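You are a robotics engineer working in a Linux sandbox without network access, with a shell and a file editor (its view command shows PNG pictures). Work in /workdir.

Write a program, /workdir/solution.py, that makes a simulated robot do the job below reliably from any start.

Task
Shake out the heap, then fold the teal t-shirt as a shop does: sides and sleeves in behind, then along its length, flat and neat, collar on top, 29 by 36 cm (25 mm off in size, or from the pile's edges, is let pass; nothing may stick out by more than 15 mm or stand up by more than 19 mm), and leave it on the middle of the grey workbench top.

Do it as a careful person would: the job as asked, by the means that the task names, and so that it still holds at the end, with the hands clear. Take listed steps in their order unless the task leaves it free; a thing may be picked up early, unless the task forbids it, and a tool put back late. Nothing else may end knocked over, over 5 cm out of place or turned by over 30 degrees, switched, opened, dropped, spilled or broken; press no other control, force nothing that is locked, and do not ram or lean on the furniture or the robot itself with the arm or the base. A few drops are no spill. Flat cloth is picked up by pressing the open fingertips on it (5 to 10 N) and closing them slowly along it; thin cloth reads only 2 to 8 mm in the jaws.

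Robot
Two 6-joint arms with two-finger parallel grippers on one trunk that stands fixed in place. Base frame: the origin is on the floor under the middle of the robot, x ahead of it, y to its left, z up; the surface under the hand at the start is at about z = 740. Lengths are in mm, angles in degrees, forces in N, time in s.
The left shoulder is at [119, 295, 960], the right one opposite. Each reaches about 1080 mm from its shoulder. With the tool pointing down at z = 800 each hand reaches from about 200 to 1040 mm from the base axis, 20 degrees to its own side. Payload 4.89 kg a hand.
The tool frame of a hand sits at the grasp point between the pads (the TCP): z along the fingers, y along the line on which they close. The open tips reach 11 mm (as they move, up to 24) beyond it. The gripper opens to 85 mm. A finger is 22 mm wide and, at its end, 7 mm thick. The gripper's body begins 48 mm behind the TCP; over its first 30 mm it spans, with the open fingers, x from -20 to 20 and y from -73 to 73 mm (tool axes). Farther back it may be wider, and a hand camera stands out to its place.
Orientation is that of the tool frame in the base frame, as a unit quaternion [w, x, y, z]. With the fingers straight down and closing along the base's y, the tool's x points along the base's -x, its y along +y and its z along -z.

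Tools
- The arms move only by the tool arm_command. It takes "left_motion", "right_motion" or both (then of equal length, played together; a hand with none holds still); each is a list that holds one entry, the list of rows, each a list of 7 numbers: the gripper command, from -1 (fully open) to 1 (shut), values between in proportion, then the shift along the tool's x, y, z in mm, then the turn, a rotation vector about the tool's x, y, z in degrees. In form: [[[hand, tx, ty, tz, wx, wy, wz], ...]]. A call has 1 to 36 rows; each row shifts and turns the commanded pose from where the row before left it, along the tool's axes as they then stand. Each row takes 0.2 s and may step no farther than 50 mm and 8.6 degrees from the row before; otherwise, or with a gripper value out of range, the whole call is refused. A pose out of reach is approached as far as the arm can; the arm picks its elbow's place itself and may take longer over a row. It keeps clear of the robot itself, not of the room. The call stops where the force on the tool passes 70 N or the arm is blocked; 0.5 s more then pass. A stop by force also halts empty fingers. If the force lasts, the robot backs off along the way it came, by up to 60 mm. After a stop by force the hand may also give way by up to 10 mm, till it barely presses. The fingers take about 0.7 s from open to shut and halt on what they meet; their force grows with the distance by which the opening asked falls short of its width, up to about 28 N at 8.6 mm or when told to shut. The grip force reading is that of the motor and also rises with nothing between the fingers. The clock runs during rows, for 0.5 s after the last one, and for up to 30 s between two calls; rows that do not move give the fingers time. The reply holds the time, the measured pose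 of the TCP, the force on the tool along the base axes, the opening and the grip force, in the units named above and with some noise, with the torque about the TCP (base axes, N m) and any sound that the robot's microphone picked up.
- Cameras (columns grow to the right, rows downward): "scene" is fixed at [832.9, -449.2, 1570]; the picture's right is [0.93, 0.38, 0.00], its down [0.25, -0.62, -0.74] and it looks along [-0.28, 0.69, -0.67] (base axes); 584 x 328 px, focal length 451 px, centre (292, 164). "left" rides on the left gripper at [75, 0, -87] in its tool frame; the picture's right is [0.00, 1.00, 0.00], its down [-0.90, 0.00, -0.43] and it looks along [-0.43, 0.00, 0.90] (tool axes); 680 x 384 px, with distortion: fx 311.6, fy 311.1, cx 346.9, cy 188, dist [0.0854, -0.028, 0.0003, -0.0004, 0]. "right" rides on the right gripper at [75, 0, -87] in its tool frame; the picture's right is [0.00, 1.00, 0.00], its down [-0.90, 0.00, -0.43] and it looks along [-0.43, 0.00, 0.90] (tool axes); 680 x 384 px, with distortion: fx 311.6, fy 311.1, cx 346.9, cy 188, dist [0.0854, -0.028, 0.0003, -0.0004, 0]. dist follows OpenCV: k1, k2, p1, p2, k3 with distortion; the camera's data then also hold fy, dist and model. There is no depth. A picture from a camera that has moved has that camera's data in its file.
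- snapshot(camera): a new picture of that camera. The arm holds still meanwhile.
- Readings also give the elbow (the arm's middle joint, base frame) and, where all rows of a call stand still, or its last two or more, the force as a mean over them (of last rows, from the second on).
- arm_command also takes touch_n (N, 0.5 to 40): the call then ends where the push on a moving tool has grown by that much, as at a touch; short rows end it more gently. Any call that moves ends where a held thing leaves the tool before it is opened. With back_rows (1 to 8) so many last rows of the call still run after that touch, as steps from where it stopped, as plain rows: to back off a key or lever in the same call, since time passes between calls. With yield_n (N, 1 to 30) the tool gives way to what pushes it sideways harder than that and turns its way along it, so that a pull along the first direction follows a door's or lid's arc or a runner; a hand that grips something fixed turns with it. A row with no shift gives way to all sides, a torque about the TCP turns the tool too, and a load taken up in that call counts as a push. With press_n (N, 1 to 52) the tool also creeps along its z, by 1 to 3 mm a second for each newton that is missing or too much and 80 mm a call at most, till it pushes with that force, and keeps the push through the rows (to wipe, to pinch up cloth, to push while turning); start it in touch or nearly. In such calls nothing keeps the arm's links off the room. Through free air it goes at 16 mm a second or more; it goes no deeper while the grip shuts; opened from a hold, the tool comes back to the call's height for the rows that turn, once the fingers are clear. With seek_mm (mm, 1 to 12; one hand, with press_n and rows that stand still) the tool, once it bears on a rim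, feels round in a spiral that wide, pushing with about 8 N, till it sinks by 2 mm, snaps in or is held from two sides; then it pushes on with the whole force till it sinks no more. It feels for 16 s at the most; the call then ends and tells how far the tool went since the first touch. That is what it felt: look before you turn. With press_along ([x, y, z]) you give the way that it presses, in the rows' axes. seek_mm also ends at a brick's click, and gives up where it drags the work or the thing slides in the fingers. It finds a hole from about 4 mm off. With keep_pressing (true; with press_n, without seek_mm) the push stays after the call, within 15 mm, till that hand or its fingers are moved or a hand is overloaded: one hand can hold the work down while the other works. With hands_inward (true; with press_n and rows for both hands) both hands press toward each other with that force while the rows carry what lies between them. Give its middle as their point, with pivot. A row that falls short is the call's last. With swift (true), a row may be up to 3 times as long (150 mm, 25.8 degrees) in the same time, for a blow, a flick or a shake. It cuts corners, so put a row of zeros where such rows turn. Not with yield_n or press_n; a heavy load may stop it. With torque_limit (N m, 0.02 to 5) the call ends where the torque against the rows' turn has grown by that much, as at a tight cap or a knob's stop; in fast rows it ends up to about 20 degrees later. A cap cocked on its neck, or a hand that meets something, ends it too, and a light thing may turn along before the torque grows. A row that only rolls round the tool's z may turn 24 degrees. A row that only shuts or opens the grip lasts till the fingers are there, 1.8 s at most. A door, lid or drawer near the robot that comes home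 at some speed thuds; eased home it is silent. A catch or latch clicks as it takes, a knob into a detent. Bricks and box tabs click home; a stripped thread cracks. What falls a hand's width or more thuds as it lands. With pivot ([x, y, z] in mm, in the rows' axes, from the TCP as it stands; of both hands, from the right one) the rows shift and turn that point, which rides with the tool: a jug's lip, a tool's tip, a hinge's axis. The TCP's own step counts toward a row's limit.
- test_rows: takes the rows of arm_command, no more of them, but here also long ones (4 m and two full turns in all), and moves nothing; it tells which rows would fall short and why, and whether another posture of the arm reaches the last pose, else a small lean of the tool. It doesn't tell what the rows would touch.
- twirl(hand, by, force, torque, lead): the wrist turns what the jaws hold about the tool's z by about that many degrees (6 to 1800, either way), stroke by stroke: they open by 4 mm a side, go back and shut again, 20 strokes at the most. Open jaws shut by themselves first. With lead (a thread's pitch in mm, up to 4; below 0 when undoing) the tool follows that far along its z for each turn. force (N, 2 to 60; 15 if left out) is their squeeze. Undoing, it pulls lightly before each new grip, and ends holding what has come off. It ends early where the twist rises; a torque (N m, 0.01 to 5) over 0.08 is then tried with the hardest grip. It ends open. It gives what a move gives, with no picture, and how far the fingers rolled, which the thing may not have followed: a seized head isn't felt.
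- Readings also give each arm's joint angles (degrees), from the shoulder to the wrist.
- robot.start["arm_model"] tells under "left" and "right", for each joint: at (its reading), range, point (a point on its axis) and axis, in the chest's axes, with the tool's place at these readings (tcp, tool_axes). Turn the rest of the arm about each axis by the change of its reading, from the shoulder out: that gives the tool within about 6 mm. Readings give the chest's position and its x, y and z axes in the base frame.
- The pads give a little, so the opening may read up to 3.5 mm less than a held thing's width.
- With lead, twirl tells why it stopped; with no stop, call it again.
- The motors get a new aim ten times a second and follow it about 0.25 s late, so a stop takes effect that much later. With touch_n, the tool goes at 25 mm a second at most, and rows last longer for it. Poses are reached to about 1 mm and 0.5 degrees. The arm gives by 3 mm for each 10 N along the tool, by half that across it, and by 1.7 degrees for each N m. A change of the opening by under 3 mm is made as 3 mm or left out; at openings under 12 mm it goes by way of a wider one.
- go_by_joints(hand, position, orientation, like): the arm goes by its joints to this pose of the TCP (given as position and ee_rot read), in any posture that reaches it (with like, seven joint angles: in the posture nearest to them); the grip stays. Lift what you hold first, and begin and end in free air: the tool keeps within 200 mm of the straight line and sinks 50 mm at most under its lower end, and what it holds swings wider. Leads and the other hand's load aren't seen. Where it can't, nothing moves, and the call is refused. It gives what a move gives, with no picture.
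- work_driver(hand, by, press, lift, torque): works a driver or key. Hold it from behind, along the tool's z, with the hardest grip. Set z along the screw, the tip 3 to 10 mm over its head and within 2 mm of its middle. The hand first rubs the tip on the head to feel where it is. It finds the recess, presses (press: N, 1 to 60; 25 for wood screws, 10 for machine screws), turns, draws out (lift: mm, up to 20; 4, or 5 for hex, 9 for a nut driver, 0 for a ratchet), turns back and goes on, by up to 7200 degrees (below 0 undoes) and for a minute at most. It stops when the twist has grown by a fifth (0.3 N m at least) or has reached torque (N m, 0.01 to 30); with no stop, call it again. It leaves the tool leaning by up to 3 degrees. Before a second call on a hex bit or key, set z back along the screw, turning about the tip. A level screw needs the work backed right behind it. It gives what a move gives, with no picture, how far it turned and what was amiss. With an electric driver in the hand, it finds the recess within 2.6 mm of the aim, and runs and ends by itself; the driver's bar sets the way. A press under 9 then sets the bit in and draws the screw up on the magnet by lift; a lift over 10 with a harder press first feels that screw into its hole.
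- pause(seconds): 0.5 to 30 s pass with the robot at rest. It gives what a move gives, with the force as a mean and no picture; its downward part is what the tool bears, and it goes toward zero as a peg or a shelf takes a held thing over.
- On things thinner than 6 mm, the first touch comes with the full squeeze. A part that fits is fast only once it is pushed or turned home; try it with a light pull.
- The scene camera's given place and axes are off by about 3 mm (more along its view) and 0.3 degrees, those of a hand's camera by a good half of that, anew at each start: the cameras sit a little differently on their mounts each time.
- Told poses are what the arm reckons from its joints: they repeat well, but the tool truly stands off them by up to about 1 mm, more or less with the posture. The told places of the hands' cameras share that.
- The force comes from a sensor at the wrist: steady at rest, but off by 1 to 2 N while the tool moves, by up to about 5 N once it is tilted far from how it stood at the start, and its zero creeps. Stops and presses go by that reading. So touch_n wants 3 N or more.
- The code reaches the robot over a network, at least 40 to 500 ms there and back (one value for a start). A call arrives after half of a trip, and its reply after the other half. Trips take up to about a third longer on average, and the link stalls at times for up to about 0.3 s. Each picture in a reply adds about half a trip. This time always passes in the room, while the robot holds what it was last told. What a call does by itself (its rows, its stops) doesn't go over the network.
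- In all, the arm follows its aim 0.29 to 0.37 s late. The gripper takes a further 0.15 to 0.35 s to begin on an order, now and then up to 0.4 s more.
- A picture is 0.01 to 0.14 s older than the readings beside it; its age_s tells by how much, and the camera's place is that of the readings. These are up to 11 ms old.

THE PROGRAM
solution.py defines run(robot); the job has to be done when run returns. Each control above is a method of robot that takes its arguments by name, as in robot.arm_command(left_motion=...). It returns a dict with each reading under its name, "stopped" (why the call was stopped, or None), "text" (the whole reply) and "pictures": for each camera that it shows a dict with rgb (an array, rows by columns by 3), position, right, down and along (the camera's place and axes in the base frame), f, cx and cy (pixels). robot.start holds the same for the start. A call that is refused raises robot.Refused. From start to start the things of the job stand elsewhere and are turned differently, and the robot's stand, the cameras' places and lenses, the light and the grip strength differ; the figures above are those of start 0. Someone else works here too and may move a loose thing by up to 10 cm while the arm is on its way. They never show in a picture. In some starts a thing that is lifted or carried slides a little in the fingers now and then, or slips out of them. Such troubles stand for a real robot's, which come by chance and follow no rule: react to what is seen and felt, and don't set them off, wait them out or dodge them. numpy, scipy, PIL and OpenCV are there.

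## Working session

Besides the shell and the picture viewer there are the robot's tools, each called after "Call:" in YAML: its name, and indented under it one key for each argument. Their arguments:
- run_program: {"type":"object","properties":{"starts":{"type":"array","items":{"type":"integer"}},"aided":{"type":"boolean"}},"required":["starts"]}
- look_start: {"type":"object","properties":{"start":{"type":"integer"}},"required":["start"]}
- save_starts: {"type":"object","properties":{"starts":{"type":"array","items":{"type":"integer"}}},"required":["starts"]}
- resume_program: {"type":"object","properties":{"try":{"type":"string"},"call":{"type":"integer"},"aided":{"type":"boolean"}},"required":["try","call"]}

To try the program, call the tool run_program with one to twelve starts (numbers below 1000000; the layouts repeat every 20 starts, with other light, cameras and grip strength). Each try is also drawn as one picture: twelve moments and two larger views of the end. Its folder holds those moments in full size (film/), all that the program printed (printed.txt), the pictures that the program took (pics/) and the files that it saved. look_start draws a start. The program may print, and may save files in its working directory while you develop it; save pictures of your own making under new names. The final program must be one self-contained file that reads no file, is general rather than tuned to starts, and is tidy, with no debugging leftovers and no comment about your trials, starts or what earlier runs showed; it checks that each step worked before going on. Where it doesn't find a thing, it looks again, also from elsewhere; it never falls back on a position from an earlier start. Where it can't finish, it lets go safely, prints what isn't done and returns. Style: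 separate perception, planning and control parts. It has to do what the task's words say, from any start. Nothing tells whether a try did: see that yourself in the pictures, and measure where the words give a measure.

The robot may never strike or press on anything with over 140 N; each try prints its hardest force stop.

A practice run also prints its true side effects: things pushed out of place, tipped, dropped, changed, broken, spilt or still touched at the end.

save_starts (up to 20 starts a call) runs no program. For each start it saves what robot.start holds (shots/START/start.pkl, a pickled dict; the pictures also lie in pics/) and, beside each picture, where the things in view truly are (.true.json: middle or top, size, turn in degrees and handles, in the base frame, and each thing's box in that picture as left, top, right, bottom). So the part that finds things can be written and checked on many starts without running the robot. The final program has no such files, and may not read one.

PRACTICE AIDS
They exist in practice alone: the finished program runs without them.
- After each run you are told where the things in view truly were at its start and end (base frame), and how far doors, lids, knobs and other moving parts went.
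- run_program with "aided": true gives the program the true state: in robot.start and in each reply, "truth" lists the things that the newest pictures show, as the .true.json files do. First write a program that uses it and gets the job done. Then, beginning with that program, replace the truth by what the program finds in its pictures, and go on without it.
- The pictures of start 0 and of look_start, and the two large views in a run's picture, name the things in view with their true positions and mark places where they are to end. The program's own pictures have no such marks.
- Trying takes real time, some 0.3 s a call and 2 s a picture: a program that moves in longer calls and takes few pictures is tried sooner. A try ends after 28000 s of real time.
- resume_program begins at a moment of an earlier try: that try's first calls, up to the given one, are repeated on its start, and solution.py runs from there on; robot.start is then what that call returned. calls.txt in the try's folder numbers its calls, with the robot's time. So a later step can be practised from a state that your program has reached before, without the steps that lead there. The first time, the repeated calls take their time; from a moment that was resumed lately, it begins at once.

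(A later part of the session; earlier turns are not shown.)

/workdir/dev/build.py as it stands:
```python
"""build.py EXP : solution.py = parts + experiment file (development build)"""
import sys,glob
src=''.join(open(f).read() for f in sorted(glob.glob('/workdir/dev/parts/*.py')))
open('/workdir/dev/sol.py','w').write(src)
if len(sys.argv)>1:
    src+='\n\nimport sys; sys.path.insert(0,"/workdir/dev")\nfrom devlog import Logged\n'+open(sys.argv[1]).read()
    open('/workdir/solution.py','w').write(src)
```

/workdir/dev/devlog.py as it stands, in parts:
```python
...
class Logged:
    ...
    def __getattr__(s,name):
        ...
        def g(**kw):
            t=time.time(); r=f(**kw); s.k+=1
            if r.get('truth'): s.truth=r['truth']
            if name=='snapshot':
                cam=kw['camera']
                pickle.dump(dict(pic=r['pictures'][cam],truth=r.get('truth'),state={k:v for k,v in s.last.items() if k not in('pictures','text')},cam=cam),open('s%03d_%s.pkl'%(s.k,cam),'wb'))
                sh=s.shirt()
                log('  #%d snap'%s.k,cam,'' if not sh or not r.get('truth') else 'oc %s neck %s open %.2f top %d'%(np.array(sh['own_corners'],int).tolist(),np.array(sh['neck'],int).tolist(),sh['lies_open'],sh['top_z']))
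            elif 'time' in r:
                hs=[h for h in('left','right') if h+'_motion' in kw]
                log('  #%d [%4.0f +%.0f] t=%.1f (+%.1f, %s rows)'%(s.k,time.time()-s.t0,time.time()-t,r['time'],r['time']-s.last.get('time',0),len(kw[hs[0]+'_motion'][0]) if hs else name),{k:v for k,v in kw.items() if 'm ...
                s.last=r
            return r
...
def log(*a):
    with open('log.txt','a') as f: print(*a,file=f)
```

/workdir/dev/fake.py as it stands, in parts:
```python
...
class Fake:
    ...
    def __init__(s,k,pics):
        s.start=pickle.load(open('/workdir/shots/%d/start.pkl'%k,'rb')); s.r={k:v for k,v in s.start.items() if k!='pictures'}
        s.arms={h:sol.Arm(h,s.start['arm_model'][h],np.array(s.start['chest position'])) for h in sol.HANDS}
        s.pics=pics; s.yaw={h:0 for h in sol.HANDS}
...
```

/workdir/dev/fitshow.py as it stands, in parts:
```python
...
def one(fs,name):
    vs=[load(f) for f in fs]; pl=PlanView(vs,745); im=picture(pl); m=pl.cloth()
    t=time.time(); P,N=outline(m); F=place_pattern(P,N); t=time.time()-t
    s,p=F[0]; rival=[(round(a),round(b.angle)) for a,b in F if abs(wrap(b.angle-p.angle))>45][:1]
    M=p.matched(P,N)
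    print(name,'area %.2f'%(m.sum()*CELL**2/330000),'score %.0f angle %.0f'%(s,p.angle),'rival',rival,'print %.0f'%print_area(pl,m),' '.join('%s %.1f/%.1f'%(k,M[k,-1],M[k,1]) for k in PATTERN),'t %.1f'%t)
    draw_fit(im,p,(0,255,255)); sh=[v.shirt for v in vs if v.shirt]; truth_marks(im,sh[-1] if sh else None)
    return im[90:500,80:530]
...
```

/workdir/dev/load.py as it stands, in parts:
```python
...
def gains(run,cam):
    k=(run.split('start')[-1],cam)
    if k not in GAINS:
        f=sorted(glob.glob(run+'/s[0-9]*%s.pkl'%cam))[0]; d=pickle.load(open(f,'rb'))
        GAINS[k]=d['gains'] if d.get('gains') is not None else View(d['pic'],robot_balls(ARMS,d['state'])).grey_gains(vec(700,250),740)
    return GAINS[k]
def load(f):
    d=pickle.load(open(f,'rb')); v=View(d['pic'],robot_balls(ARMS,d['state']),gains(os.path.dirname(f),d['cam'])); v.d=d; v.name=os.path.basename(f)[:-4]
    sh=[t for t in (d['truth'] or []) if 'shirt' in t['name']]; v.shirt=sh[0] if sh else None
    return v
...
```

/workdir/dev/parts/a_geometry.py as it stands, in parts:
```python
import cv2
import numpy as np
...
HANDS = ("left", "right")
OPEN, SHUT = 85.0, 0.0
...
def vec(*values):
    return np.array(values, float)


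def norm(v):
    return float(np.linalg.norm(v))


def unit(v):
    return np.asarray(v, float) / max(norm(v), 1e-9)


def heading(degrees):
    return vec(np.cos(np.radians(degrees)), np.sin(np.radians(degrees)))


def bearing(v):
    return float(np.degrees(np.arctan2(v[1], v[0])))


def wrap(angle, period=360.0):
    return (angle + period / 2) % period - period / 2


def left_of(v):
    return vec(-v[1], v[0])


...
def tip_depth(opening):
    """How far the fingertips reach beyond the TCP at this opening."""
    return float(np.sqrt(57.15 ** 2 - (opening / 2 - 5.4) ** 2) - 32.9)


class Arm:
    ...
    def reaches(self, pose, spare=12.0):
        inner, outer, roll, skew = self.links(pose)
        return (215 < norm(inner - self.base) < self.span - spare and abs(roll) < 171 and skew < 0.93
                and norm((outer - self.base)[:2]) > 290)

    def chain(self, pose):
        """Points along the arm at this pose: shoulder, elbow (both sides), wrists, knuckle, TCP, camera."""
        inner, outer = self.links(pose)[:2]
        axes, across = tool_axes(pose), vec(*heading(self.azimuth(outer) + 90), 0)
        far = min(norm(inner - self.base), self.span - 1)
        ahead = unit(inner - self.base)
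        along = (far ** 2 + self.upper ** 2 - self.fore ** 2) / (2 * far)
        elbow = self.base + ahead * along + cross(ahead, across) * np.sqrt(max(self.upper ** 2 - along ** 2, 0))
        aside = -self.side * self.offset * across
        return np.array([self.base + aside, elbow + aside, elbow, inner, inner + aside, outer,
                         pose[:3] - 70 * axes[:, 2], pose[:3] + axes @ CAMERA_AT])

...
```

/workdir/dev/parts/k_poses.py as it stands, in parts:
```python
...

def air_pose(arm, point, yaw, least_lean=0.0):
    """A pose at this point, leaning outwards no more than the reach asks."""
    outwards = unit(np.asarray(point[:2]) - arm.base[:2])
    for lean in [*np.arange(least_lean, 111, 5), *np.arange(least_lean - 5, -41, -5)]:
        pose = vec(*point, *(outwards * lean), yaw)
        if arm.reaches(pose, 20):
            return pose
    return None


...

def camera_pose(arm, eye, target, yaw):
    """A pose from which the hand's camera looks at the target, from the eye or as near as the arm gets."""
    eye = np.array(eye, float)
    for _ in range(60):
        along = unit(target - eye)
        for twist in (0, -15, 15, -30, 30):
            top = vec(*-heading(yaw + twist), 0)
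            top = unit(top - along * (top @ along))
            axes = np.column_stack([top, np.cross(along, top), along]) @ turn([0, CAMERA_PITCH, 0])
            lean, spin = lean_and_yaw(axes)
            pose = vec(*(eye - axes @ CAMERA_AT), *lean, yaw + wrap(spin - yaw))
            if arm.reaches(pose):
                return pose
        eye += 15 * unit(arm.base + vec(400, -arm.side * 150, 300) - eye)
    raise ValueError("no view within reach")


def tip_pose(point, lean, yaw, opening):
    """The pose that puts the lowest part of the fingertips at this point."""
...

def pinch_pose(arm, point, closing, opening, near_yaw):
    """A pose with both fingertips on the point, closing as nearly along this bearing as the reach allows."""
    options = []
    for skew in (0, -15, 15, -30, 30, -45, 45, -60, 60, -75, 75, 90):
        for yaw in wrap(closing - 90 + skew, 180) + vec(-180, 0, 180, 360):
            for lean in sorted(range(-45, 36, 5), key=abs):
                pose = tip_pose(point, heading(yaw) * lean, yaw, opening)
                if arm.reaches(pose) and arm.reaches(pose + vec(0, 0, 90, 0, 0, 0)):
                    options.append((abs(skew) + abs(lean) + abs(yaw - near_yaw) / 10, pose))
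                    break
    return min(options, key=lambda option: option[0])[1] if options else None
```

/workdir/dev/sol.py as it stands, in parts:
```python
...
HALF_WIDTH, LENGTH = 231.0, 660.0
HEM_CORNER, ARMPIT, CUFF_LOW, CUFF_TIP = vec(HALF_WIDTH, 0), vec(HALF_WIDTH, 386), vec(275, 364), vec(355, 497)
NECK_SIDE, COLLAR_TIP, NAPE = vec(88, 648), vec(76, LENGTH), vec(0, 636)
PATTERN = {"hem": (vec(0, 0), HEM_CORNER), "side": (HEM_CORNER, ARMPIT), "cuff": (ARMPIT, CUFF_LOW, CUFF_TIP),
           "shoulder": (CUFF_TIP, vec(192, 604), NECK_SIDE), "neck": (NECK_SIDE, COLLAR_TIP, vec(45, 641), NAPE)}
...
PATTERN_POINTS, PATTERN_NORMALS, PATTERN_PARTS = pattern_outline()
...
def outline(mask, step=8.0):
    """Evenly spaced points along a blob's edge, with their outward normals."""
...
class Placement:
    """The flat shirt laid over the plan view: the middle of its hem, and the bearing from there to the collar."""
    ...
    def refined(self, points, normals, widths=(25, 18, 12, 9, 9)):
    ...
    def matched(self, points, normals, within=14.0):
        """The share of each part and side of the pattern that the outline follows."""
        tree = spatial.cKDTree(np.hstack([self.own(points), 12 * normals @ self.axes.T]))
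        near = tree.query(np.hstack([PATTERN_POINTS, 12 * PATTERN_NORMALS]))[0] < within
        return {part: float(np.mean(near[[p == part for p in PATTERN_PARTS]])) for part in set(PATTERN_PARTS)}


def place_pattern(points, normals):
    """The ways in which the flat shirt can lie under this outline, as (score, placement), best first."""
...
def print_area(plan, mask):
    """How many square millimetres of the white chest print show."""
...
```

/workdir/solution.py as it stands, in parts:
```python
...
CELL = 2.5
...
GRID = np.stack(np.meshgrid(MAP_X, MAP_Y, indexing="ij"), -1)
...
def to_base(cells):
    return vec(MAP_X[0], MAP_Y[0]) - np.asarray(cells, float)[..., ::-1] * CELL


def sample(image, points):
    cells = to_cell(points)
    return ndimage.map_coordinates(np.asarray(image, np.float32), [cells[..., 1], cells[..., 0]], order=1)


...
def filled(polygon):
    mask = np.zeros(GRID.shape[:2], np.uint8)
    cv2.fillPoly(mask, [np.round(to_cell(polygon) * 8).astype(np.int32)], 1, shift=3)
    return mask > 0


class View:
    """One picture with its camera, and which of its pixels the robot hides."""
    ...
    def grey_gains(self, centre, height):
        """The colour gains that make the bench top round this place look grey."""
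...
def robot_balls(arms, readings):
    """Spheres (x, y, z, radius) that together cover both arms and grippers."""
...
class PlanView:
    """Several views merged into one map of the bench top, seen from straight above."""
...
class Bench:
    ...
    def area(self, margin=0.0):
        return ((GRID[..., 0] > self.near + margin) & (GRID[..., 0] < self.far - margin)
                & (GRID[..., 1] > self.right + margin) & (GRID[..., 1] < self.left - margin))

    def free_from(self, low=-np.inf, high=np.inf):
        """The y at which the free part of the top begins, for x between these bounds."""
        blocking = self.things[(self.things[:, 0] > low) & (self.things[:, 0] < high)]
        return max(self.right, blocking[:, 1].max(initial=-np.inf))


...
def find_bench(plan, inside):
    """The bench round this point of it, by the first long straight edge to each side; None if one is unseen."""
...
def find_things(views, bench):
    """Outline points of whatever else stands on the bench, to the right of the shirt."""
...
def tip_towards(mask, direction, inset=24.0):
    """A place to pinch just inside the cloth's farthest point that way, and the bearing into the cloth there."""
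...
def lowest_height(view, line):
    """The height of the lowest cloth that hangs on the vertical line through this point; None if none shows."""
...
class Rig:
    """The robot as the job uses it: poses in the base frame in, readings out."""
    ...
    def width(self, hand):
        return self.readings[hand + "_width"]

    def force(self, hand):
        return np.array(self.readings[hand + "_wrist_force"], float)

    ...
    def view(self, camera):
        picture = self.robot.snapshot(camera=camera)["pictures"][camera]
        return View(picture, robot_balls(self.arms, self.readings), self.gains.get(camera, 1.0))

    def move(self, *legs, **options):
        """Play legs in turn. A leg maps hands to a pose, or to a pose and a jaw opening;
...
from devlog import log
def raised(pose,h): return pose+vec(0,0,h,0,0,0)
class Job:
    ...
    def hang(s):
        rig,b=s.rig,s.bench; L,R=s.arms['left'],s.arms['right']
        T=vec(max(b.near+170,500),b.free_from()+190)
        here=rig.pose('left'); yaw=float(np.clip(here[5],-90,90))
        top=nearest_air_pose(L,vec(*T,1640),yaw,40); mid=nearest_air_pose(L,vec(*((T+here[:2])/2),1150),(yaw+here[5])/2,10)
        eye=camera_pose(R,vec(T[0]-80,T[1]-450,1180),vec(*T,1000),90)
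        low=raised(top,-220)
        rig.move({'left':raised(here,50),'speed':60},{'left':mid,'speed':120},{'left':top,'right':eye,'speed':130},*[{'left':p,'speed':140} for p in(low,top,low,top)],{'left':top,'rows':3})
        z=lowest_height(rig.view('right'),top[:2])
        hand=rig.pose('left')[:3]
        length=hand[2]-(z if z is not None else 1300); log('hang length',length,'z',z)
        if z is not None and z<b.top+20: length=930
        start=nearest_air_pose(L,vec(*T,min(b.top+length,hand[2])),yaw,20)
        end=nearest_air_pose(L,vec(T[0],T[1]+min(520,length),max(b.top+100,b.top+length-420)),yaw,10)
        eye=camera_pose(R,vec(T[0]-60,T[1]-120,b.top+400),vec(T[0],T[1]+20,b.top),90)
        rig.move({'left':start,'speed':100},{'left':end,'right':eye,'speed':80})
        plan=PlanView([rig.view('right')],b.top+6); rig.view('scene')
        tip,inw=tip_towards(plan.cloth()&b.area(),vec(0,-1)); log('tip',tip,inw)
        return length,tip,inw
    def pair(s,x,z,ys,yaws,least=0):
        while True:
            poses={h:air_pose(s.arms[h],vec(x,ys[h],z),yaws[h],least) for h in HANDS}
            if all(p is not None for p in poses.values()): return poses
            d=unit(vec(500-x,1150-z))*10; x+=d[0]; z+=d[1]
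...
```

View /tmp/a.png

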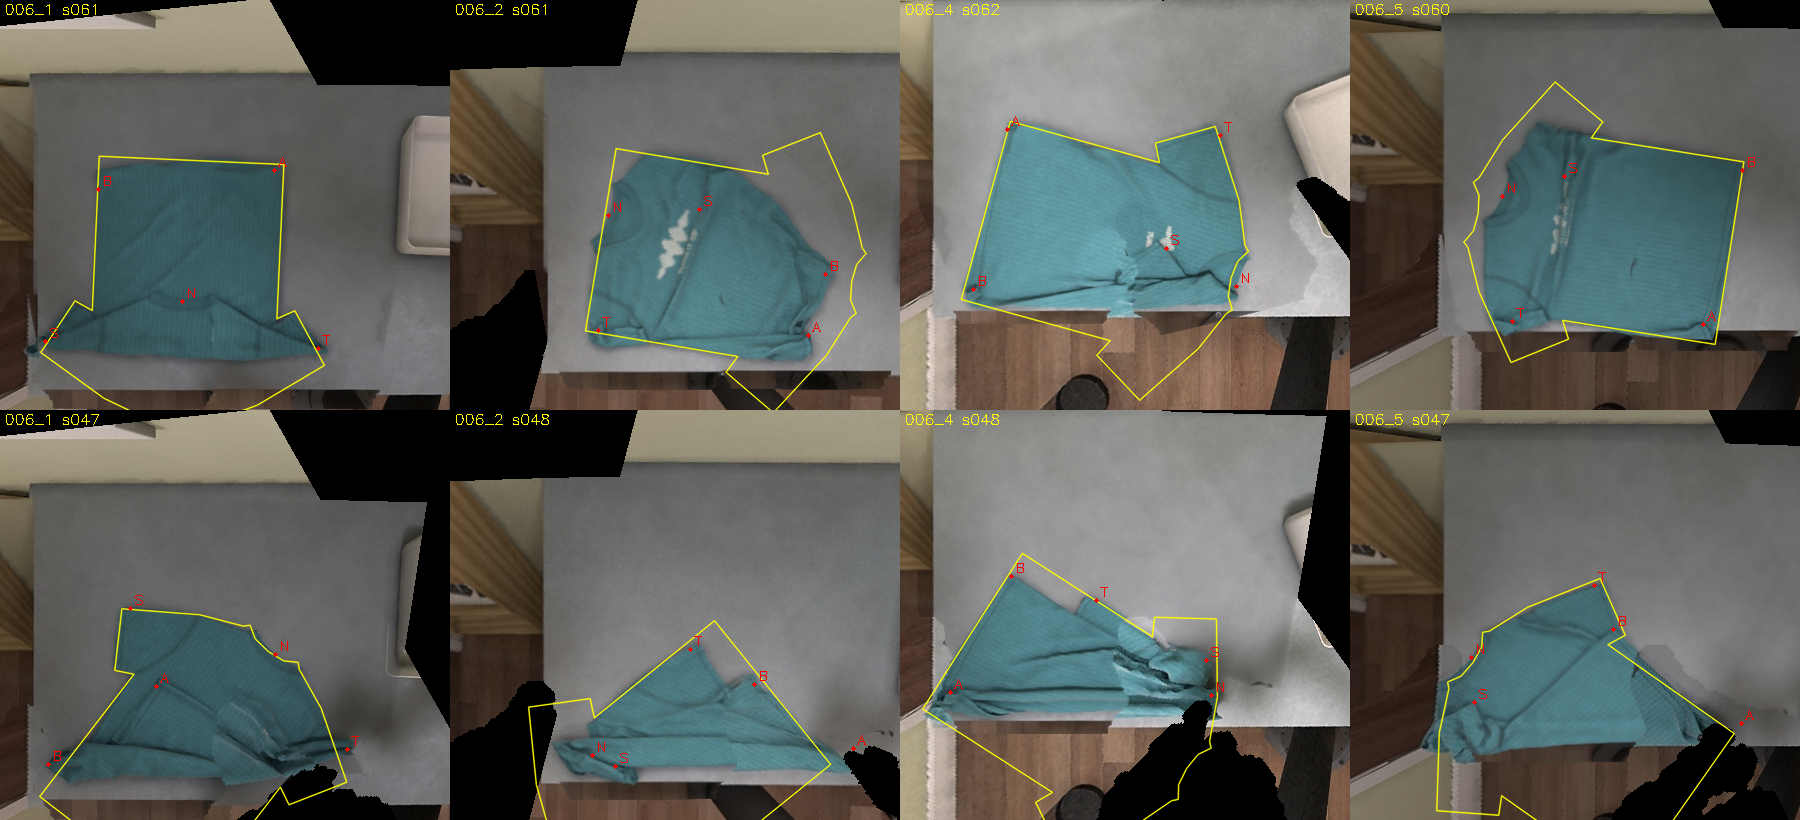

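```bash
cd /workdir/dev; python - <<'E'
s=open('parts/k_poses.py').read()
a=s.index('def air_pose'); b=s.index('def camera_pose')
s=s[:a]+'''def raised(pose, height):
    return pose + vec(0, 0, height, 0, 0, 0)


def air_pose(arm, point, yaw, lean=(0.0, 0.0), most=110):
    """A pose at this point that leans as asked, or outwards or inwards from that as the reach demands."""
    outwards = unit(np.asarray(point[:2]) - arm.base[:2])
    for extra in [*range(0, most + 1, 4), *range(-4, -61, -4)]:
        pose = vec(*point, *(outwards * extra + lean), yaw)
        if arm.reaches(pose, 16):
            return pose
    return None


def air_poses(arms, points, yaws, least=0.0):
    """Poses for the hands at these points, all drawn towards the robot by the same step until they are in reach."""
    shift = vec(0, 0, 0)
    for _ in range(80):
        poses = {hand: air_pose(arms[hand], point + shift, yaws[hand], least * unit((point - arms[hand].base)[:2]))
                 for hand, point in points.items()}
        stuck = [hand for hand, pose in poses.items() if pose is None]
        if not stuck:
            return poses
        arm = arms[stuck[0]]
        home = arm.base + vec(450, -arm.side * 100, 200) - points[stuck[0]] - shift
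        shift += 10 * unit(home * (1, 1 if len(points) == 1 else 0.2, 1))
    raise OutOfReach("no pose within reach")


def clearance(arms, poses):
    """The smallest gap between the two arms at these poses."""
    clouds = []
    for hand in HANDS:
        chain, share = arms[hand].chain(poses[hand]), np.linspace(0, 1, 8)[:, None]
        clouds.append(np.vstack([np.column_stack([a + (b - a) * share, np.full(8, radius)]) for a, b, radius in
                                 zip(chain[:-1], chain[1:], (60, 65, 48, 45, 45, 48, 35))]))
    gaps = spatial.distance.cdist(clouds[0][:, :3], clouds[1][:, :3]) - clouds[0][:, 3:] - clouds[1][:, 3]
    return float(gaps.min())


'''+s[b:]
s=s.replace('raise ValueError("no view within reach")','raise OutOfReach("no view within reach")')
s=s.replace('''def raised(''','''class OutOfReach(Exception):
    pass


def raised(''',1)
a=s.index('def pinch_pose')
s=s[:a]+'''def pinch_pose(arm, point, closing, opening, near_yaw, most_skew=90):
    """A pose with both fingertips on the point, closing as nearly along this bearing as the reach allows."""
    options = [(abs(skew) + abs(lean) + abs(yaw - near_yaw) / 10, lean, yaw)
               for skew in range(-most_skew, most_skew + 1, 15) for lean in range(-45, 36, 5)
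               for yaw in wrap(closing - 90 + skew, 180) + vec(-180, 0, 180)]
    if norm(point[:2] - arm.base[:2]) < 1060:
        for _, lean, yaw in sorted(options):
            pose = tip_pose(point, heading(yaw) * lean, yaw, opening)
            if arm.reaches(pose) and arm.reaches(raised(pose, 70)):
                return pose
    return None
'''
open('parts/k_poses.py','w').write(s)
E
cat > parts/l_plan.py <<'E'


# =============================================================================
# Planning: where to take hold of the shirt
# =============================================================================

PILE_WIDTH, PILE_LENGTH = 290.0, 360.0
FOLD_U = PILE_WIDTH / 2
SHIRT_AREA = 300000.0
Spot = namedtuple("Spot", "point closing")
Hold = namedtuple("Hold", "collar hem swap exact")


def shoulder_height(u):
    line = np.array(PATTERN["shoulder"][::-1])
    return float(np.interp(abs(u), line[:, 0], line[:, 1]))


class Layout:
    """How the shirt lies on the bench, as one look shows it."""

    def __init__(self, plan, bench):
        self.bench = bench
        self.mask = plan.cloth() & bench.area()
        self.share = self.mask.sum() * CELL ** 2 / SHIRT_AREA
        self.known = self.face_up = False
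        if self.share < 0.05:
            return
        points, normals = outline(self.mask)
        real = (sample(bench.area(8), points) > 0.5) & (sample(plan.seen, points + 8 * normals) > 0.9)
        self.points, self.normals = points[real], normals[real]
        found = place_pattern(self.points, self.normals)
        self.score, self.placement = found[0]
        self.rival = max([0] + [score for score, other in found if abs(wrap(other.angle - self.placement.angle)) > 30])
        self.known = self.score > 560 and self.score - self.rival > 200
        self.matched = self.placement.matched(self.points, self.normals)
        self.print = print_area(plan, self.mask)
        self.face_up = self.print > 200

    def edge_along(self, start, direction, reach=45.0):
        """How far from the start the cloth ends that way, if it does so within reach."""
        steps = np.arange(-reach, reach, 1.0)
        inside = sample(self.mask, start + steps[:, None] * direction) > 0.5
        return float(steps[inside].max()) if inside[0] and not inside[-1] else None

    def side_is_flat(self, side):
        at, near = self.placement.at, self.bench.near
        sleeve = self.matched["cuff", side] > 0.6 or sample(self.mask, at(side * 280, 450)) > 0.5 and (
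            at(side * CUFF_TIP[0], CUFF_TIP[1])[0] < near + 15)
        return bool(sleeve and self.matched["side", side] > 0.75 and self.matched["hem", side] > 0.7
                    and self.matched["shoulder", side] > 0.5)


def tip_spot(mask, direction):
    point, inwards = tip_towards(mask, unit(direction))
    return Spot(point, inwards + 90)


def side_holds(layout, side):
    """Ways to hold one side of the shirt, as (cost, spot at the collar end, spot at the hem, on the fold line)."""
    place = layout.placement
    across, outwards = place.angle + 90, side * place.axes[0]

    def on_edge(u, v, way):
        off = layout.edge_along(place.at(side * u, v), way * place.up, 22)
        return None if off is None else Spot(place.at(side * u, v + way * (off - 20)), across)

    corner = tip_spot(layout.mask & (np.linalg.norm(GRID - place.at(side * HALF_WIDTH, 0), axis=-1) < 130),
                      outwards - place.up) if np.min(
        np.linalg.norm(layout.points - place.at(side * HALF_WIDTH, 0), axis=1)) < 70 else None
    hem = on_edge(FOLD_U, 0, -1) if layout.matched["hem", side] > 0.7 else None
    shoulder = on_edge(FOLD_U, shoulder_height(FOLD_U), 1)
    ways = []
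    if hem and shoulder:
        flat = layout.side_is_flat(side)
        ways.append((0 if flat else 2, shoulder, hem, flat))
    if corner:
        for cost, u in ((3, FOLD_U), (3.5, NECK_SIDE[0] + 10)):
            top = on_edge(u, shoulder_height(u), 1)
            if top:
                ways.append((cost, top, corner, False))
        top = tip_spot(layout.mask, outwards + 0.8 * place.up)
        u, v = place.own(top.point)
        if v > 420 and side * u > 60:
            ways.append((4 + 1.5 * (side * u > 260), top, corner, False))
    return ways


def can_pinch(arms, bench, spots):
    poses = {hand: pinch_pose(arms[hand], vec(*spot.point, bench.top), spot.closing, 45, 90)
             for hand, spot in spots.items()}
    return all(pose is not None for pose in poses.values()) and (len(poses) < 2 or clearance(arms, poses) > 15)


def choose_side_hold(layout, arms):
    """The best hold along a side: the right hand at the collar end, or else the left, to change hands after."""
    options = []
    for side in (1, -1):
        for cost, collar, hem, exact in side_holds(layout, side):
            exact = exact and side == 1
            options.append((cost - exact, len(options), Hold(collar, hem, False, exact)))
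            options.append((cost + 2.2, len(options), Hold(collar, hem, True, False)))
    for _, _, hold in sorted(options):
        if can_pinch(arms, layout.bench, dict(zip(HANDS[::1 if hold.swap else -1], (hold.collar, hold.hem)))):
            return hold
    return None


def overhangs(placement, collar, hem):
    """How far the shirt reaches beyond the collar-end spot, beyond the hem spot, and down from the line between."""
    top, bottom = placement.own(collar.point), placement.own(hem.point)
    along = unit(top - bottom)
    return (float(np.max((PATTERN_POINTS - top) @ along)), float(np.max((bottom - PATTERN_POINTS) @ along)),
            float(np.max(np.abs((PATTERN_POINTS - top) @ left_of(along)))))


def choose_tips(layout, arms):
    """Two neighbouring tips of a half-spread shirt for the two hands; None if it has none within reach."""
    hull = to_base(cv2.convexHull(cv2.findNonZero(layout.mask.astype(np.uint8)))[:, 0])
    gaps = spatial.distance.cdist(hull, hull)
    ends = hull[list(np.unravel_index(np.argmax(gaps), gaps.shape))]
    aside = (hull - ends[0]) @ left_of(unit(ends[1] - ends[0]))
    if np.abs(aside).max() < 170:
        return None
    third = tip_spot(layout.mask, left_of(unit(ends[1] - ends[0])) * np.sign(aside[np.argmax(np.abs(aside))]))
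    for end, other in sorted((ends, ends[::-1]), key=lambda pair: pair[0][1]):
        tip = tip_spot(layout.mask, end - other)
        for spots in ({"left": third, "right": tip}, {"left": tip, "right": third}):
            if norm(tip.point - third.point) > 280 and can_pinch(arms, layout.bench, spots):
                return spots
    return None


def choose_tip(layout, arms, attempt):
    """A tip that sticks far out of the heap and that the left hand reaches; another one at each attempt."""
    cloth = GRID[layout.mask]
    middle = cloth.mean(0)
    first = bearing(cloth[np.argmax(np.linalg.norm(cloth - middle, axis=1))] - middle)
    for step in range(attempt, attempt + 12):
        spot = tip_spot(layout.mask & layout.bench.area(12), heading(first + 137 * step))
        if can_pinch(arms, layout.bench, {"left": spot}):
            return spot
    raise OutOfReach("the shirt lies out of reach")
E
sed -i 's/^import cv2$/from collections import namedtuple\n\nimport cv2/' parts/a_geometry.py
cat > e3.py <<'E'
from devlog import log
import os,re
START=int(re.findall(r'\d+',os.getcwd())[-1]) if 'start' in os.getcwd() else 0
class Slipped(Exception): pass
class Job:
    def __init__(s,robot):
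        s.robot=robot; s.rig=Rig(robot); s.arms=s.rig.arms; s.npinch=START
    def survey(s):
        rig=s.rig; balls=robot_balls(rig.arms,rig.readings)
        guess=(rig.pose('left')[:2]+rig.pose('right')[:2])/2+vec(150,0)
        views=[]
        for cam,p in s.robot.start['pictures'].items():
            rig.gains[cam]=View(p,balls).grey_gains(guess,740); views.append(View(p,balls,rig.gains[cam]))
        c=GRID[PlanView(views,780).cloth()].mean(0)
        rig.move({**{h:camera_pose(rig.arms[h],vec(c[0]-110,c[1]+dy,1400),vec(c[0]+20,c[1]+dy,740),180) for h,dy in(('left',250),('right',-230))},'speed':130})
        views=[rig.view(cam) for cam in('left','right','scene')]
        plan=PlanView(views,740); s.bench=b=find_bench(plan,c); b.things=find_things(views,b)
        pickle.dump((b.near,b.far,b.right,b.left,b.top,b.things,rig.gains),open('bench.pkl','wb'))
        log('bench',np.round([b.near,b.far,b.right,b.left]),b.free_from())
        return Layout(PlanView(views,750),b)
    def look(s):
        rig,b=s.rig,s.bench; y=(b.free_from()+b.left)/2
        rig.move({**{h:camera_pose(rig.arms[h],vec(b.near+230,y+dy,1400),vec(b.near+340,y+dy,740),180) for h,dy in(('left',180),('right',-230))},'speed':140})
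        l=Layout(PlanView([rig.view(cam) for cam in(*HANDS,'scene')],b.top+5),b)
        log('LOOK share %.2f score %.0f rival %.0f angle %.0f print %.0f'%(l.share,l.score,l.rival,l.placement.angle,l.print),' '.join('%s %.1f/%.1f'%(k,l.matched[k,-1],l.matched[k,1]) for k in PATTERN))
        return l
    def yaws(s): return {h:float(np.clip(s.rig.pose(h)[5],-70,100)) for h in HANDS}
    def holding(s,hands):
        lost=[h for h in hands if s.rig.width(h)<1.5]
        if lost: raise Slipped(str(lost))
    def pinch(s,spots,opening=45,other={},skew=90,near_yaw=None,above=4):
        rig,b=s.rig,s.bench
        poses={h:pinch_pose(s.arms[h],vec(*p.point,b.top),p.closing,opening,70 if near_yaw is None else near_yaw,skew) for h,p in spots.items()}
        if any(p is None for p in poses.values()): raise Slipped('unreachable pinch')
        s.npinch+=1; scheme=s.npinch%2
        log('pinch scheme',scheme,{h:p.round().tolist() for h,p in poses.items()})
        rig.move({**{h:[*raised(p,70),opening] for h,p in poses.items()},**other,'speed':140},{**{h:raised(p,above+12) for h,p in poses.items()},'speed':60},{h:raised(p,above) for h,p in poses.items()})
        for _ in range(3):
            if all(rig.force(h)[2]>2.5 for h in poses): break
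            rig.move({**{h:raised(rig.pose(h),-0.5) for h in poses},'rows':2},press_n=7)
        rise=tip_depth(0)-tip_depth(opening); P={h:rig.pose(h) for h in poses}
        legs=[{**{h:raised(P[h],-0.4) for h in P},'rows':2}]
        if scheme: legs.append({**{h:[*raised(P[h],rise*0.7),22] for h in P},'rows':2,'ease':True})
        legs+=[{**{h:[*raised(P[h],rise),0] for h in P},'rows':4}]
        rig.move(*legs,press_n=7)
        s.holding(poses)
    def release(s,hands,opening=40):
        rig=s.rig; P={h:rig.pose(h) for h in hands}
        rig.move({**{h:[*raised(p,3),opening] for h,p in P.items()},'rows':4},{**{h:raised(p,40) for h,p in P.items()},'rows':2},{**{h:[*air_poses(s.arms,{h:p[:3]+vec(0,0,130)},{h:p[5]},norm(p[3:5]))[h],OPEN] for h,p in P.items()},'rows':2})
    def line(s,x,z,ys,yaws,least=0):
        return air_poses(s.arms,{h:vec(x,ys[h],z) for h in HANDS},yaws,least)
    def lift(s,hands,h=60):
        return {**{k:raised(s.rig.pose(k),h) for k in hands},'speed':60}
    def shake_out(s,spot):
        rig,b=s.rig,s.bench; R=s.arms['right']
        one=lambda p,yaw,least=0:air_poses(s.arms,{'left':p},{'left':yaw},least)['left']
        s.pinch({'left':spot},other=air_poses(s.arms,{'right':vec(450,b.free_from()-250,1150)},{'right':120}),above=6)
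        T=vec(max(b.near+170,500),b.free_from()+190)
        here=rig.pose('left'); yaw=float(np.clip(here[5],-90,90))
        top=one(vec(*T,1640),yaw,40); mid=one(vec(*((T+here[:2])/2),1150),(yaw+here[5])/2,10)
        eye=camera_pose(R,vec(T[0]-80,T[1]-450,1180),vec(*T,1000),90)
        low=raised(top,-220)
        rig.move(s.lift(['left'],50),{'left':mid,'speed':120},{'left':top,'right':eye,'speed':130},*[{'left':p,'speed':140} for p in(low,top,low,top)],{'left':top,'rows':2})
        s.holding(['left'])
        z=lowest_height(rig.view('right'),top[:2]); hand=rig.pose('left')[:3]
        length=hand[2]-(z if z is not None else 1100); log('hang length',length,'z',z)
        start=one(vec(*T,min(b.top+length,hand[2])),yaw,20)
        end=one(vec(T[0],T[1]+min(520,length),max(b.top+100,b.top+length-420)),yaw,10)
        eye=camera_pose(R,vec(T[0]-60,T[1]-120,b.top+400),vec(T[0],T[1]+20,b.top),90)
        rig.move({'left':start,'speed':100},{'left':end,'right':eye,'speed':80})
        plan=PlanView([rig.view('right')],b.top+6)
        s.pinch({'right':tip_spot(plan.cloth()&b.area(),vec(0,-1))},above=5)
        s.spread(length-90)
    def stretch(s,x,z,middle,gap,yaws):
        rig=s.rig
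        rig.move(s.lift(HANDS,70),{**s.line(x,z,{'left':middle+gap/2,'right':middle-gap/2},yaws,20),'speed':120})
        s.holding(HANDS)
        for k in range(3):
            P={h:rig.pose(h) for h in HANDS}
            if rig.move({**air_poses(s.arms,{h:p[:3]+vec(0,80*s.arms[h].side,0) for h,p in P.items()},yaws,20),'speed':5},touch_n=4.5): break
        s.holding(HANDS)
        gap=rig.pose('left')[1]-rig.pose('right')[1]-5; log('taut',gap)
        return gap
    def spread(s,gap):
        rig,b=s.rig,s.bench; yaws=s.yaws(); middle=(b.free_from()+b.left)/2
        gap=s.stretch(480,1420,min(middle,330),gap,yaws)
        ys={'left':middle+gap/2,'right':middle-gap/2}
        hi,lo=s.line(480,1540,ys,yaws,30),s.line(480,1380,ys,yaws,30)
        rig.move(*[{**p,'speed':140} for p in(hi,lo,hi,lo,hi)],{**hi,'rows':1},{**s.line(b.near+480,1480,ys,yaws,30),'speed':145},{**s.line(b.near+480,1300,ys,yaws,20),'speed':145},{**s.line(b.near+250,950,ys,yaws),'speed':145},{**s.line(max(b.near+60,360),b.top+45,ys,yaws),'speed':80})
        s.release(HANDS)
    def farthest(s,y,yaw,most=32):
        for x in range(1100,400,-5):
            if air_pose(s.arms['right'],vec(x,y,s.bench.top+35),yaw,most=most) is not None: return x
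    def change_hands(s):
        rig,b=s.rig,s.bench; y=b.free_from()+75; yaws=s.yaws()
        gap=norm(rig.pose('left')[:2]-rig.pose('right')[:2])
        xn=max(b.near+60,400); xf=min(xn+min(gap-40,420),s.farthest(y,0,20))
        ym=min(300,y+200); hi=b.top+520
        at=lambda l,r,yaw:air_poses(s.arms,{'left':vec(*l),'right':vec(*r)},yaw)
        turned={h:float(np.clip(yaws[h]+60,-60,130)) for h in HANDS}
        rig.move(s.lift(HANDS),{**at((xn+60,ym+200,hi),(xn+160,ym-200,hi),yaws),'speed':130},{**at((xn,ym,hi),(xf-30,ym-40,hi),turned),'speed':130},{**at((xn,y,b.top+45),(xf,y,b.top+45),turned),'speed':100})
        s.release(HANDS)
        l=s.look()
        spots={h:tip_spot(l.mask&(np.linalg.norm(GRID-(x,y),axis=-1)<110),d) for h,x,d in(('right',xn,vec(-0.5,-1)),('left',xf,vec(0.5,-1)))}
        s.pinch(spots)
        return gap
    def turn_over(s,layout,hold):
        rig,b=s.rig,s.bench
        beyond_r,beyond_l,depth=overhangs(layout.placement,hold.collar,hold.hem)
        log('HOLD',hold.swap,hold.exact,layout.placement.own(hold.collar.point).round(),layout.placement.own(hold.hem.point).round(),'face up',layout.face_up,'over',round(beyond_r),round(beyond_l),round(depth))
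        s.pinch(dict(zip(HANDS[::1 if hold.swap else -1],(hold.collar,hold.hem))))
        gap=norm(hold.collar.point-hold.hem.point)
        if hold.swap: s.change_hands()
        yaws=s.yaws(); yr=b.free_from()+beyond_r+5
        xf=min(max(b.near+depth+8,255+depth+45),s.farthest(yr,yaws['right']))
        xs=max(255,min(xf-depth-70,b.near-30),b.near-90)
        z0=b.top+depth+60
        gap=s.stretch(max(xs,400),z0,yr+gap/2,gap-(8 if hold.exact else 50),yaws)
        ys={'right':yr,'left':yr+gap}
        hi,lo=s.line(max(xs,400),z0+130,ys,yaws,10),s.line(max(xs,400),z0-10,ys,yaws,10)
        z1=b.top+min(depth+25,xf-xs-20)
        slack={'right':yr+2,'left':yr+gap-4}
        rig.move(*[{**p,'speed':140} for p in(hi,lo,hi,lo)],{**s.line(xs,z0,ys,yaws),'speed':50},{**s.line(xs,z1,ys,yaws),'speed':80},{**s.line((xs+xf)/2,(z1+b.top+50)/2,ys,yaws),'speed':100},{**s.line(xf-40,b.top+60,ys,yaws),'speed':100},{**s.line(xf,b.top+36,slack,yaws),'speed':25})
        s.holding(HANDS); s.release(HANDS,30)
    def fold_side(s,layout):
        rig,b=s.rig,s.bench; p=layout.placement
        far=np.median([-FOLD_U-(layout.edge_along(p.at(-FOLD_U,v),-p.axes[0],60) or 0) for v in range(60,600,60)])
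        uf=far+PILE_WIDTH; log('far edge',[layout.edge_along(p.at(-FOLD_U,v),-p.axes[0],60) for v in range(60,600,60)],'fold at',uf)
        cuff=CUFF_TIP+unit(CUFF_LOW-CUFF_TIP)*45+left_of(unit(CUFF_TIP-CUFF_LOW))*20
        while p.at(*cuff)[0]<b.near+28: cuff=cuff+vec(-4,0)
        own={'right':cuff,'left':vec(HALF_WIDTH-18,22)}
        s.pinch({h:Spot(p.at(*q),p.angle+90) for h,q in own.items()},opening=40)
        yaws={h:rig.pose(h)[5] for h in HANDS}; legs=[]
        for a in np.radians([25,50,75,100,125,150,170,180]):
            pts={}
            for h,(u,v) in own.items():
                r=u-uf-4
                pts[h]=vec(*p.at(uf+4+r*np.cos(a)*(1 if a<2 else 0.98),v),b.top+30+(8 if h=='right' else 2)*a/np.pi+0.62*r*np.sin(a))
            legs.append({**air_poses(s.arms,pts,yaws),'speed':45})
        rig.move(*legs); s.holding(HANDS); s.release(HANDS,30)
    def fold_length(s,layout,before):
        rig,b=s.rig,s.bench
        keep=np.abs(before.own(layout.points)[:,0])<125
        p=before.refined(layout.points[keep],layout.normals[keep],(12,9))
        edges={k:[layout.edge_along(p.at(k*FOLD_U,v),k*p.axes[0],70) for v in range(30,620,60)] for k in(-1,1)}; log('edges',edges)
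        mid=np.median([(a-c)/2 for a,c in zip(edges[1],edges[-1]) if a is not None and c is not None] or [0])
        own={'right':vec(mid+108,shoulder_height(108)-26),'left':vec(mid-108,shoulder_height(108)-26)}
        s.pinch({h:Spot(p.at(*q),p.angle) for h,q in own.items()},opening=48,near_yaw=0,skew=45)
        yaws={h:rig.pose(h)[5] for h in HANDS}; v0=own['left'][1]
        target=vec(b.near+360,b.middle[1]-25); D=float(p.own(target)[1]-106)
        high=START%2==0; H=290 if high else 125; short=175 if high else 35
        def at(v,z,lean=0):
            P={h:air_pose(s.arms[h],vec(*p.at(q[0],v),b.top+z),yaws[h],p.up*lean) for h,q in own.items()}
            if any(q is None for q in P.values()): P=air_poses(s.arms,{h:vec(*p.at(q[0],v),b.top+z) for h,q in own.items()},yaws)
            log('  at',round(v),z,{h:q.round().tolist() for h,q in P.items()},'clear',round(clearance(s.arms,P)))
            return P
        log('LENGTH high',high,'D',D)
        rig.move({**at(v0-10,70),'speed':40},{**at(v0,130),'speed':40},{**at(v0+D-short,H),'speed':40})
        for cam in('scene','left','right'): view=rig.view(cam); plan=PlanView([view],b.top+6) if cam=='scene' else plan
        sh=s.robot.shirt(); m=plan.cloth()
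        q=p.own(GRID[m]); q=q[np.abs(q[:,0]-mid)<110]; seen=np.percentile(q[:,1],0.3) if len(q) else None
        hem=float(np.mean(p.own(np.array(sh['own_corners'])[:2,:2])[:,1])-10) if sh else D
        log('hem seen',seen,'truth',hem)
        end=hem+586-v0
        if high: rig.move({**at(hem+290,H),'speed':45})
        else: rig.move({**at(hem+330,H),'speed':45})
        rig.view('scene')
        rig.move({**at(end+110,130 if high else 105,10),'speed':45},{**at(end+20,62,20),'speed':40},{**at(end,46,25),'speed':20})
        rig.view('scene')
        s.release(HANDS,35)
    def run(s):
        layout=s.survey(); ready=False; tries=0
        for rnd in range(9):
            try:
                log('ROUND',rnd)
                if ready and layout.known and not layout.face_up and layout.side_is_flat(1): break
                ready=False
                hold=choose_side_hold(layout,s.arms) if layout.known and rnd else None
                tips=choose_tips(layout,s.arms) if hold is None and layout.share>0.36 and rnd else None
                if hold: s.turn_over(layout,hold); ready=hold.exact and layout.face_up
                elif tips: log('TIPS'); s.pinch(tips); s.spread(norm(tips['left'].point-tips['right'].point)-40)
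                else: s.shake_out(choose_tip(layout,s.arms,tries)); tries+=1
            except Slipped as e:
                log('SLIPPED',e); tries+=1; b=s.bench
                held=[h for h in HANDS if s.rig.width(h)>1.5 and s.rig.jaws[h]<5]
                if held:
                    s.rig.move({**air_poses(s.arms,{h:vec(b.near+150,np.clip(s.rig.pose(h)[1],b.free_from()+80,b.left-100),b.top+50) for h in held},s.yaws()),'speed':100})
                s.release(HANDS)
            layout=s.look()
        else: return print('not ready')
        s.fold_side(layout); before=layout.placement
        layout=s.look()
        s.fold_length(layout,before)
        s.look()
import pickle
def run(robot):
    Job(Logged(robot)).run()
E
python build.py e3.py
cat > t8.py <<'E'
"""dry run with synthetic plan views"""
import os,sys,glob,pickle,numpy as np; sys.path.insert(0,'/workdir/dev'); sys.path.insert(0,'/workdir')
from fake import Fake
import solution as S
os.makedirs('/tmp/fk',exist_ok=True); os.chdir('/tmp/fk')
class Plan:
    def __init__(s,mask,face): s.mask=mask; s.seen=np.ones_like(mask); s.face=face
    def cloth(s): return s.mask
def shirt(p,lo=-999,hi=999,top=999):
    half=np.vstack([c for cs in S.PATTERN.values() for c in cs]); full=np.vstack([half,half[::-1]*(-1,1)])
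    m=S.filled(np.array([p.at(*q) for q in full])); o=p.own(S.GRID)
    return m&(o[...,0]>lo)&(o[...,0]<hi)&(o[...,1]<top)
S.print_area=lambda plan,m: 1000*getattr(plan,'face',0)
for k in map(int,sys.argv[1:]):
    open('log.txt','w'); print('== start',k)
    f=Fake(k,lambda cam: pickle.load(open(glob.glob('/workdir/runs/005_start%d/s*%s.pkl'%(k,cam))[0],'rb'))['pic'])
    j=S.Job(S.Logged(f)); seq=[]
    def look():
        b=j.bench; y0=b.free_from()
        if not seq:
            Y1=S.Placement((b.near+363,y0+665),-90); Y2=S.Placement((b.near+300,y0+30),90); X1=S.Placement((b.near+560,b.middle[1]+130),180)
            tri=S.filled(np.array([(b.near+40,y0+60),(b.near+40,y0+780),(b.near+450,y0+500)]))
            swapped=S.filled(np.array([(b.near+40,y0+55),(b.near+40,y0+500),(b.near+480,y0+500),(b.near+480,y0+55)]))
            seq.extend([(tri,0),(shirt(X1,top=505),0),(shirt(Y2,-231,231),0),(swapped,0),(shirt(Y1,-145),1),(shirt(Y1,-145),0),(shirt(Y1,-145,145),0),(shirt(Y1,-145,145),0)]); j.i=0
        j.rig.move({**{h:S.camera_pose(j.arms[h],S.vec(b.near+230,(y0+b.left)/2+dy,1400),S.vec(b.near+340,(y0+b.left)/2+dy,740),180) for h,dy in(('left',180),('right',-230))},'speed':140})
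        l=S.Layout(Plan(*seq[min(j.i,len(seq)-1)]),b); j.i+=1; S.log('LOOK',l.known,round(l.score),round(l.rival),round(l.placement.angle)); return l
    j.look=look
    j.run()
    print(''.join(l[:230].rstrip()+'\n' for l in open('log.txt') if not l.startswith('  #')))
E
python t8.py 4 2>&1 | tail -70
```

```text
== start 4
Traceback (most recent call last):
  File "/workdir/dev/t8.py", line 28, in <module>
    j.run()
    ~~~~~^^
  File "/workdir/solution.py", line 992, in run
    else: s.shake_out(choose_tip(layout,s.arms,tries)); tries+=1
          ~~~~~~~~~~~^^^^^^^^^^^^^^^^^^^^^^^^^^^^^^^^^
  File "/workdir/solution.py", line 878, in shake_out
    end=one(vec(T[0],T[1]+min(520,length),max(b.top+100,b.top+length-420)),yaw,10)
  File "/workdir/solution.py", line 866, in <lambda>
    one=lambda p,yaw,least=0:air_poses(s.arms,{'left':p},{'left':yaw},least)['left']
                             ~~~~~~~~~^^^^^^^^^^^^^^^^^^^^^^^^^^^^^^^^^^^^^^
  File "/workdir/solution.py", line 537, in air_poses
    raise OutOfReach("no pose within reach")
solution.OutOfReach: no pose within reach
```

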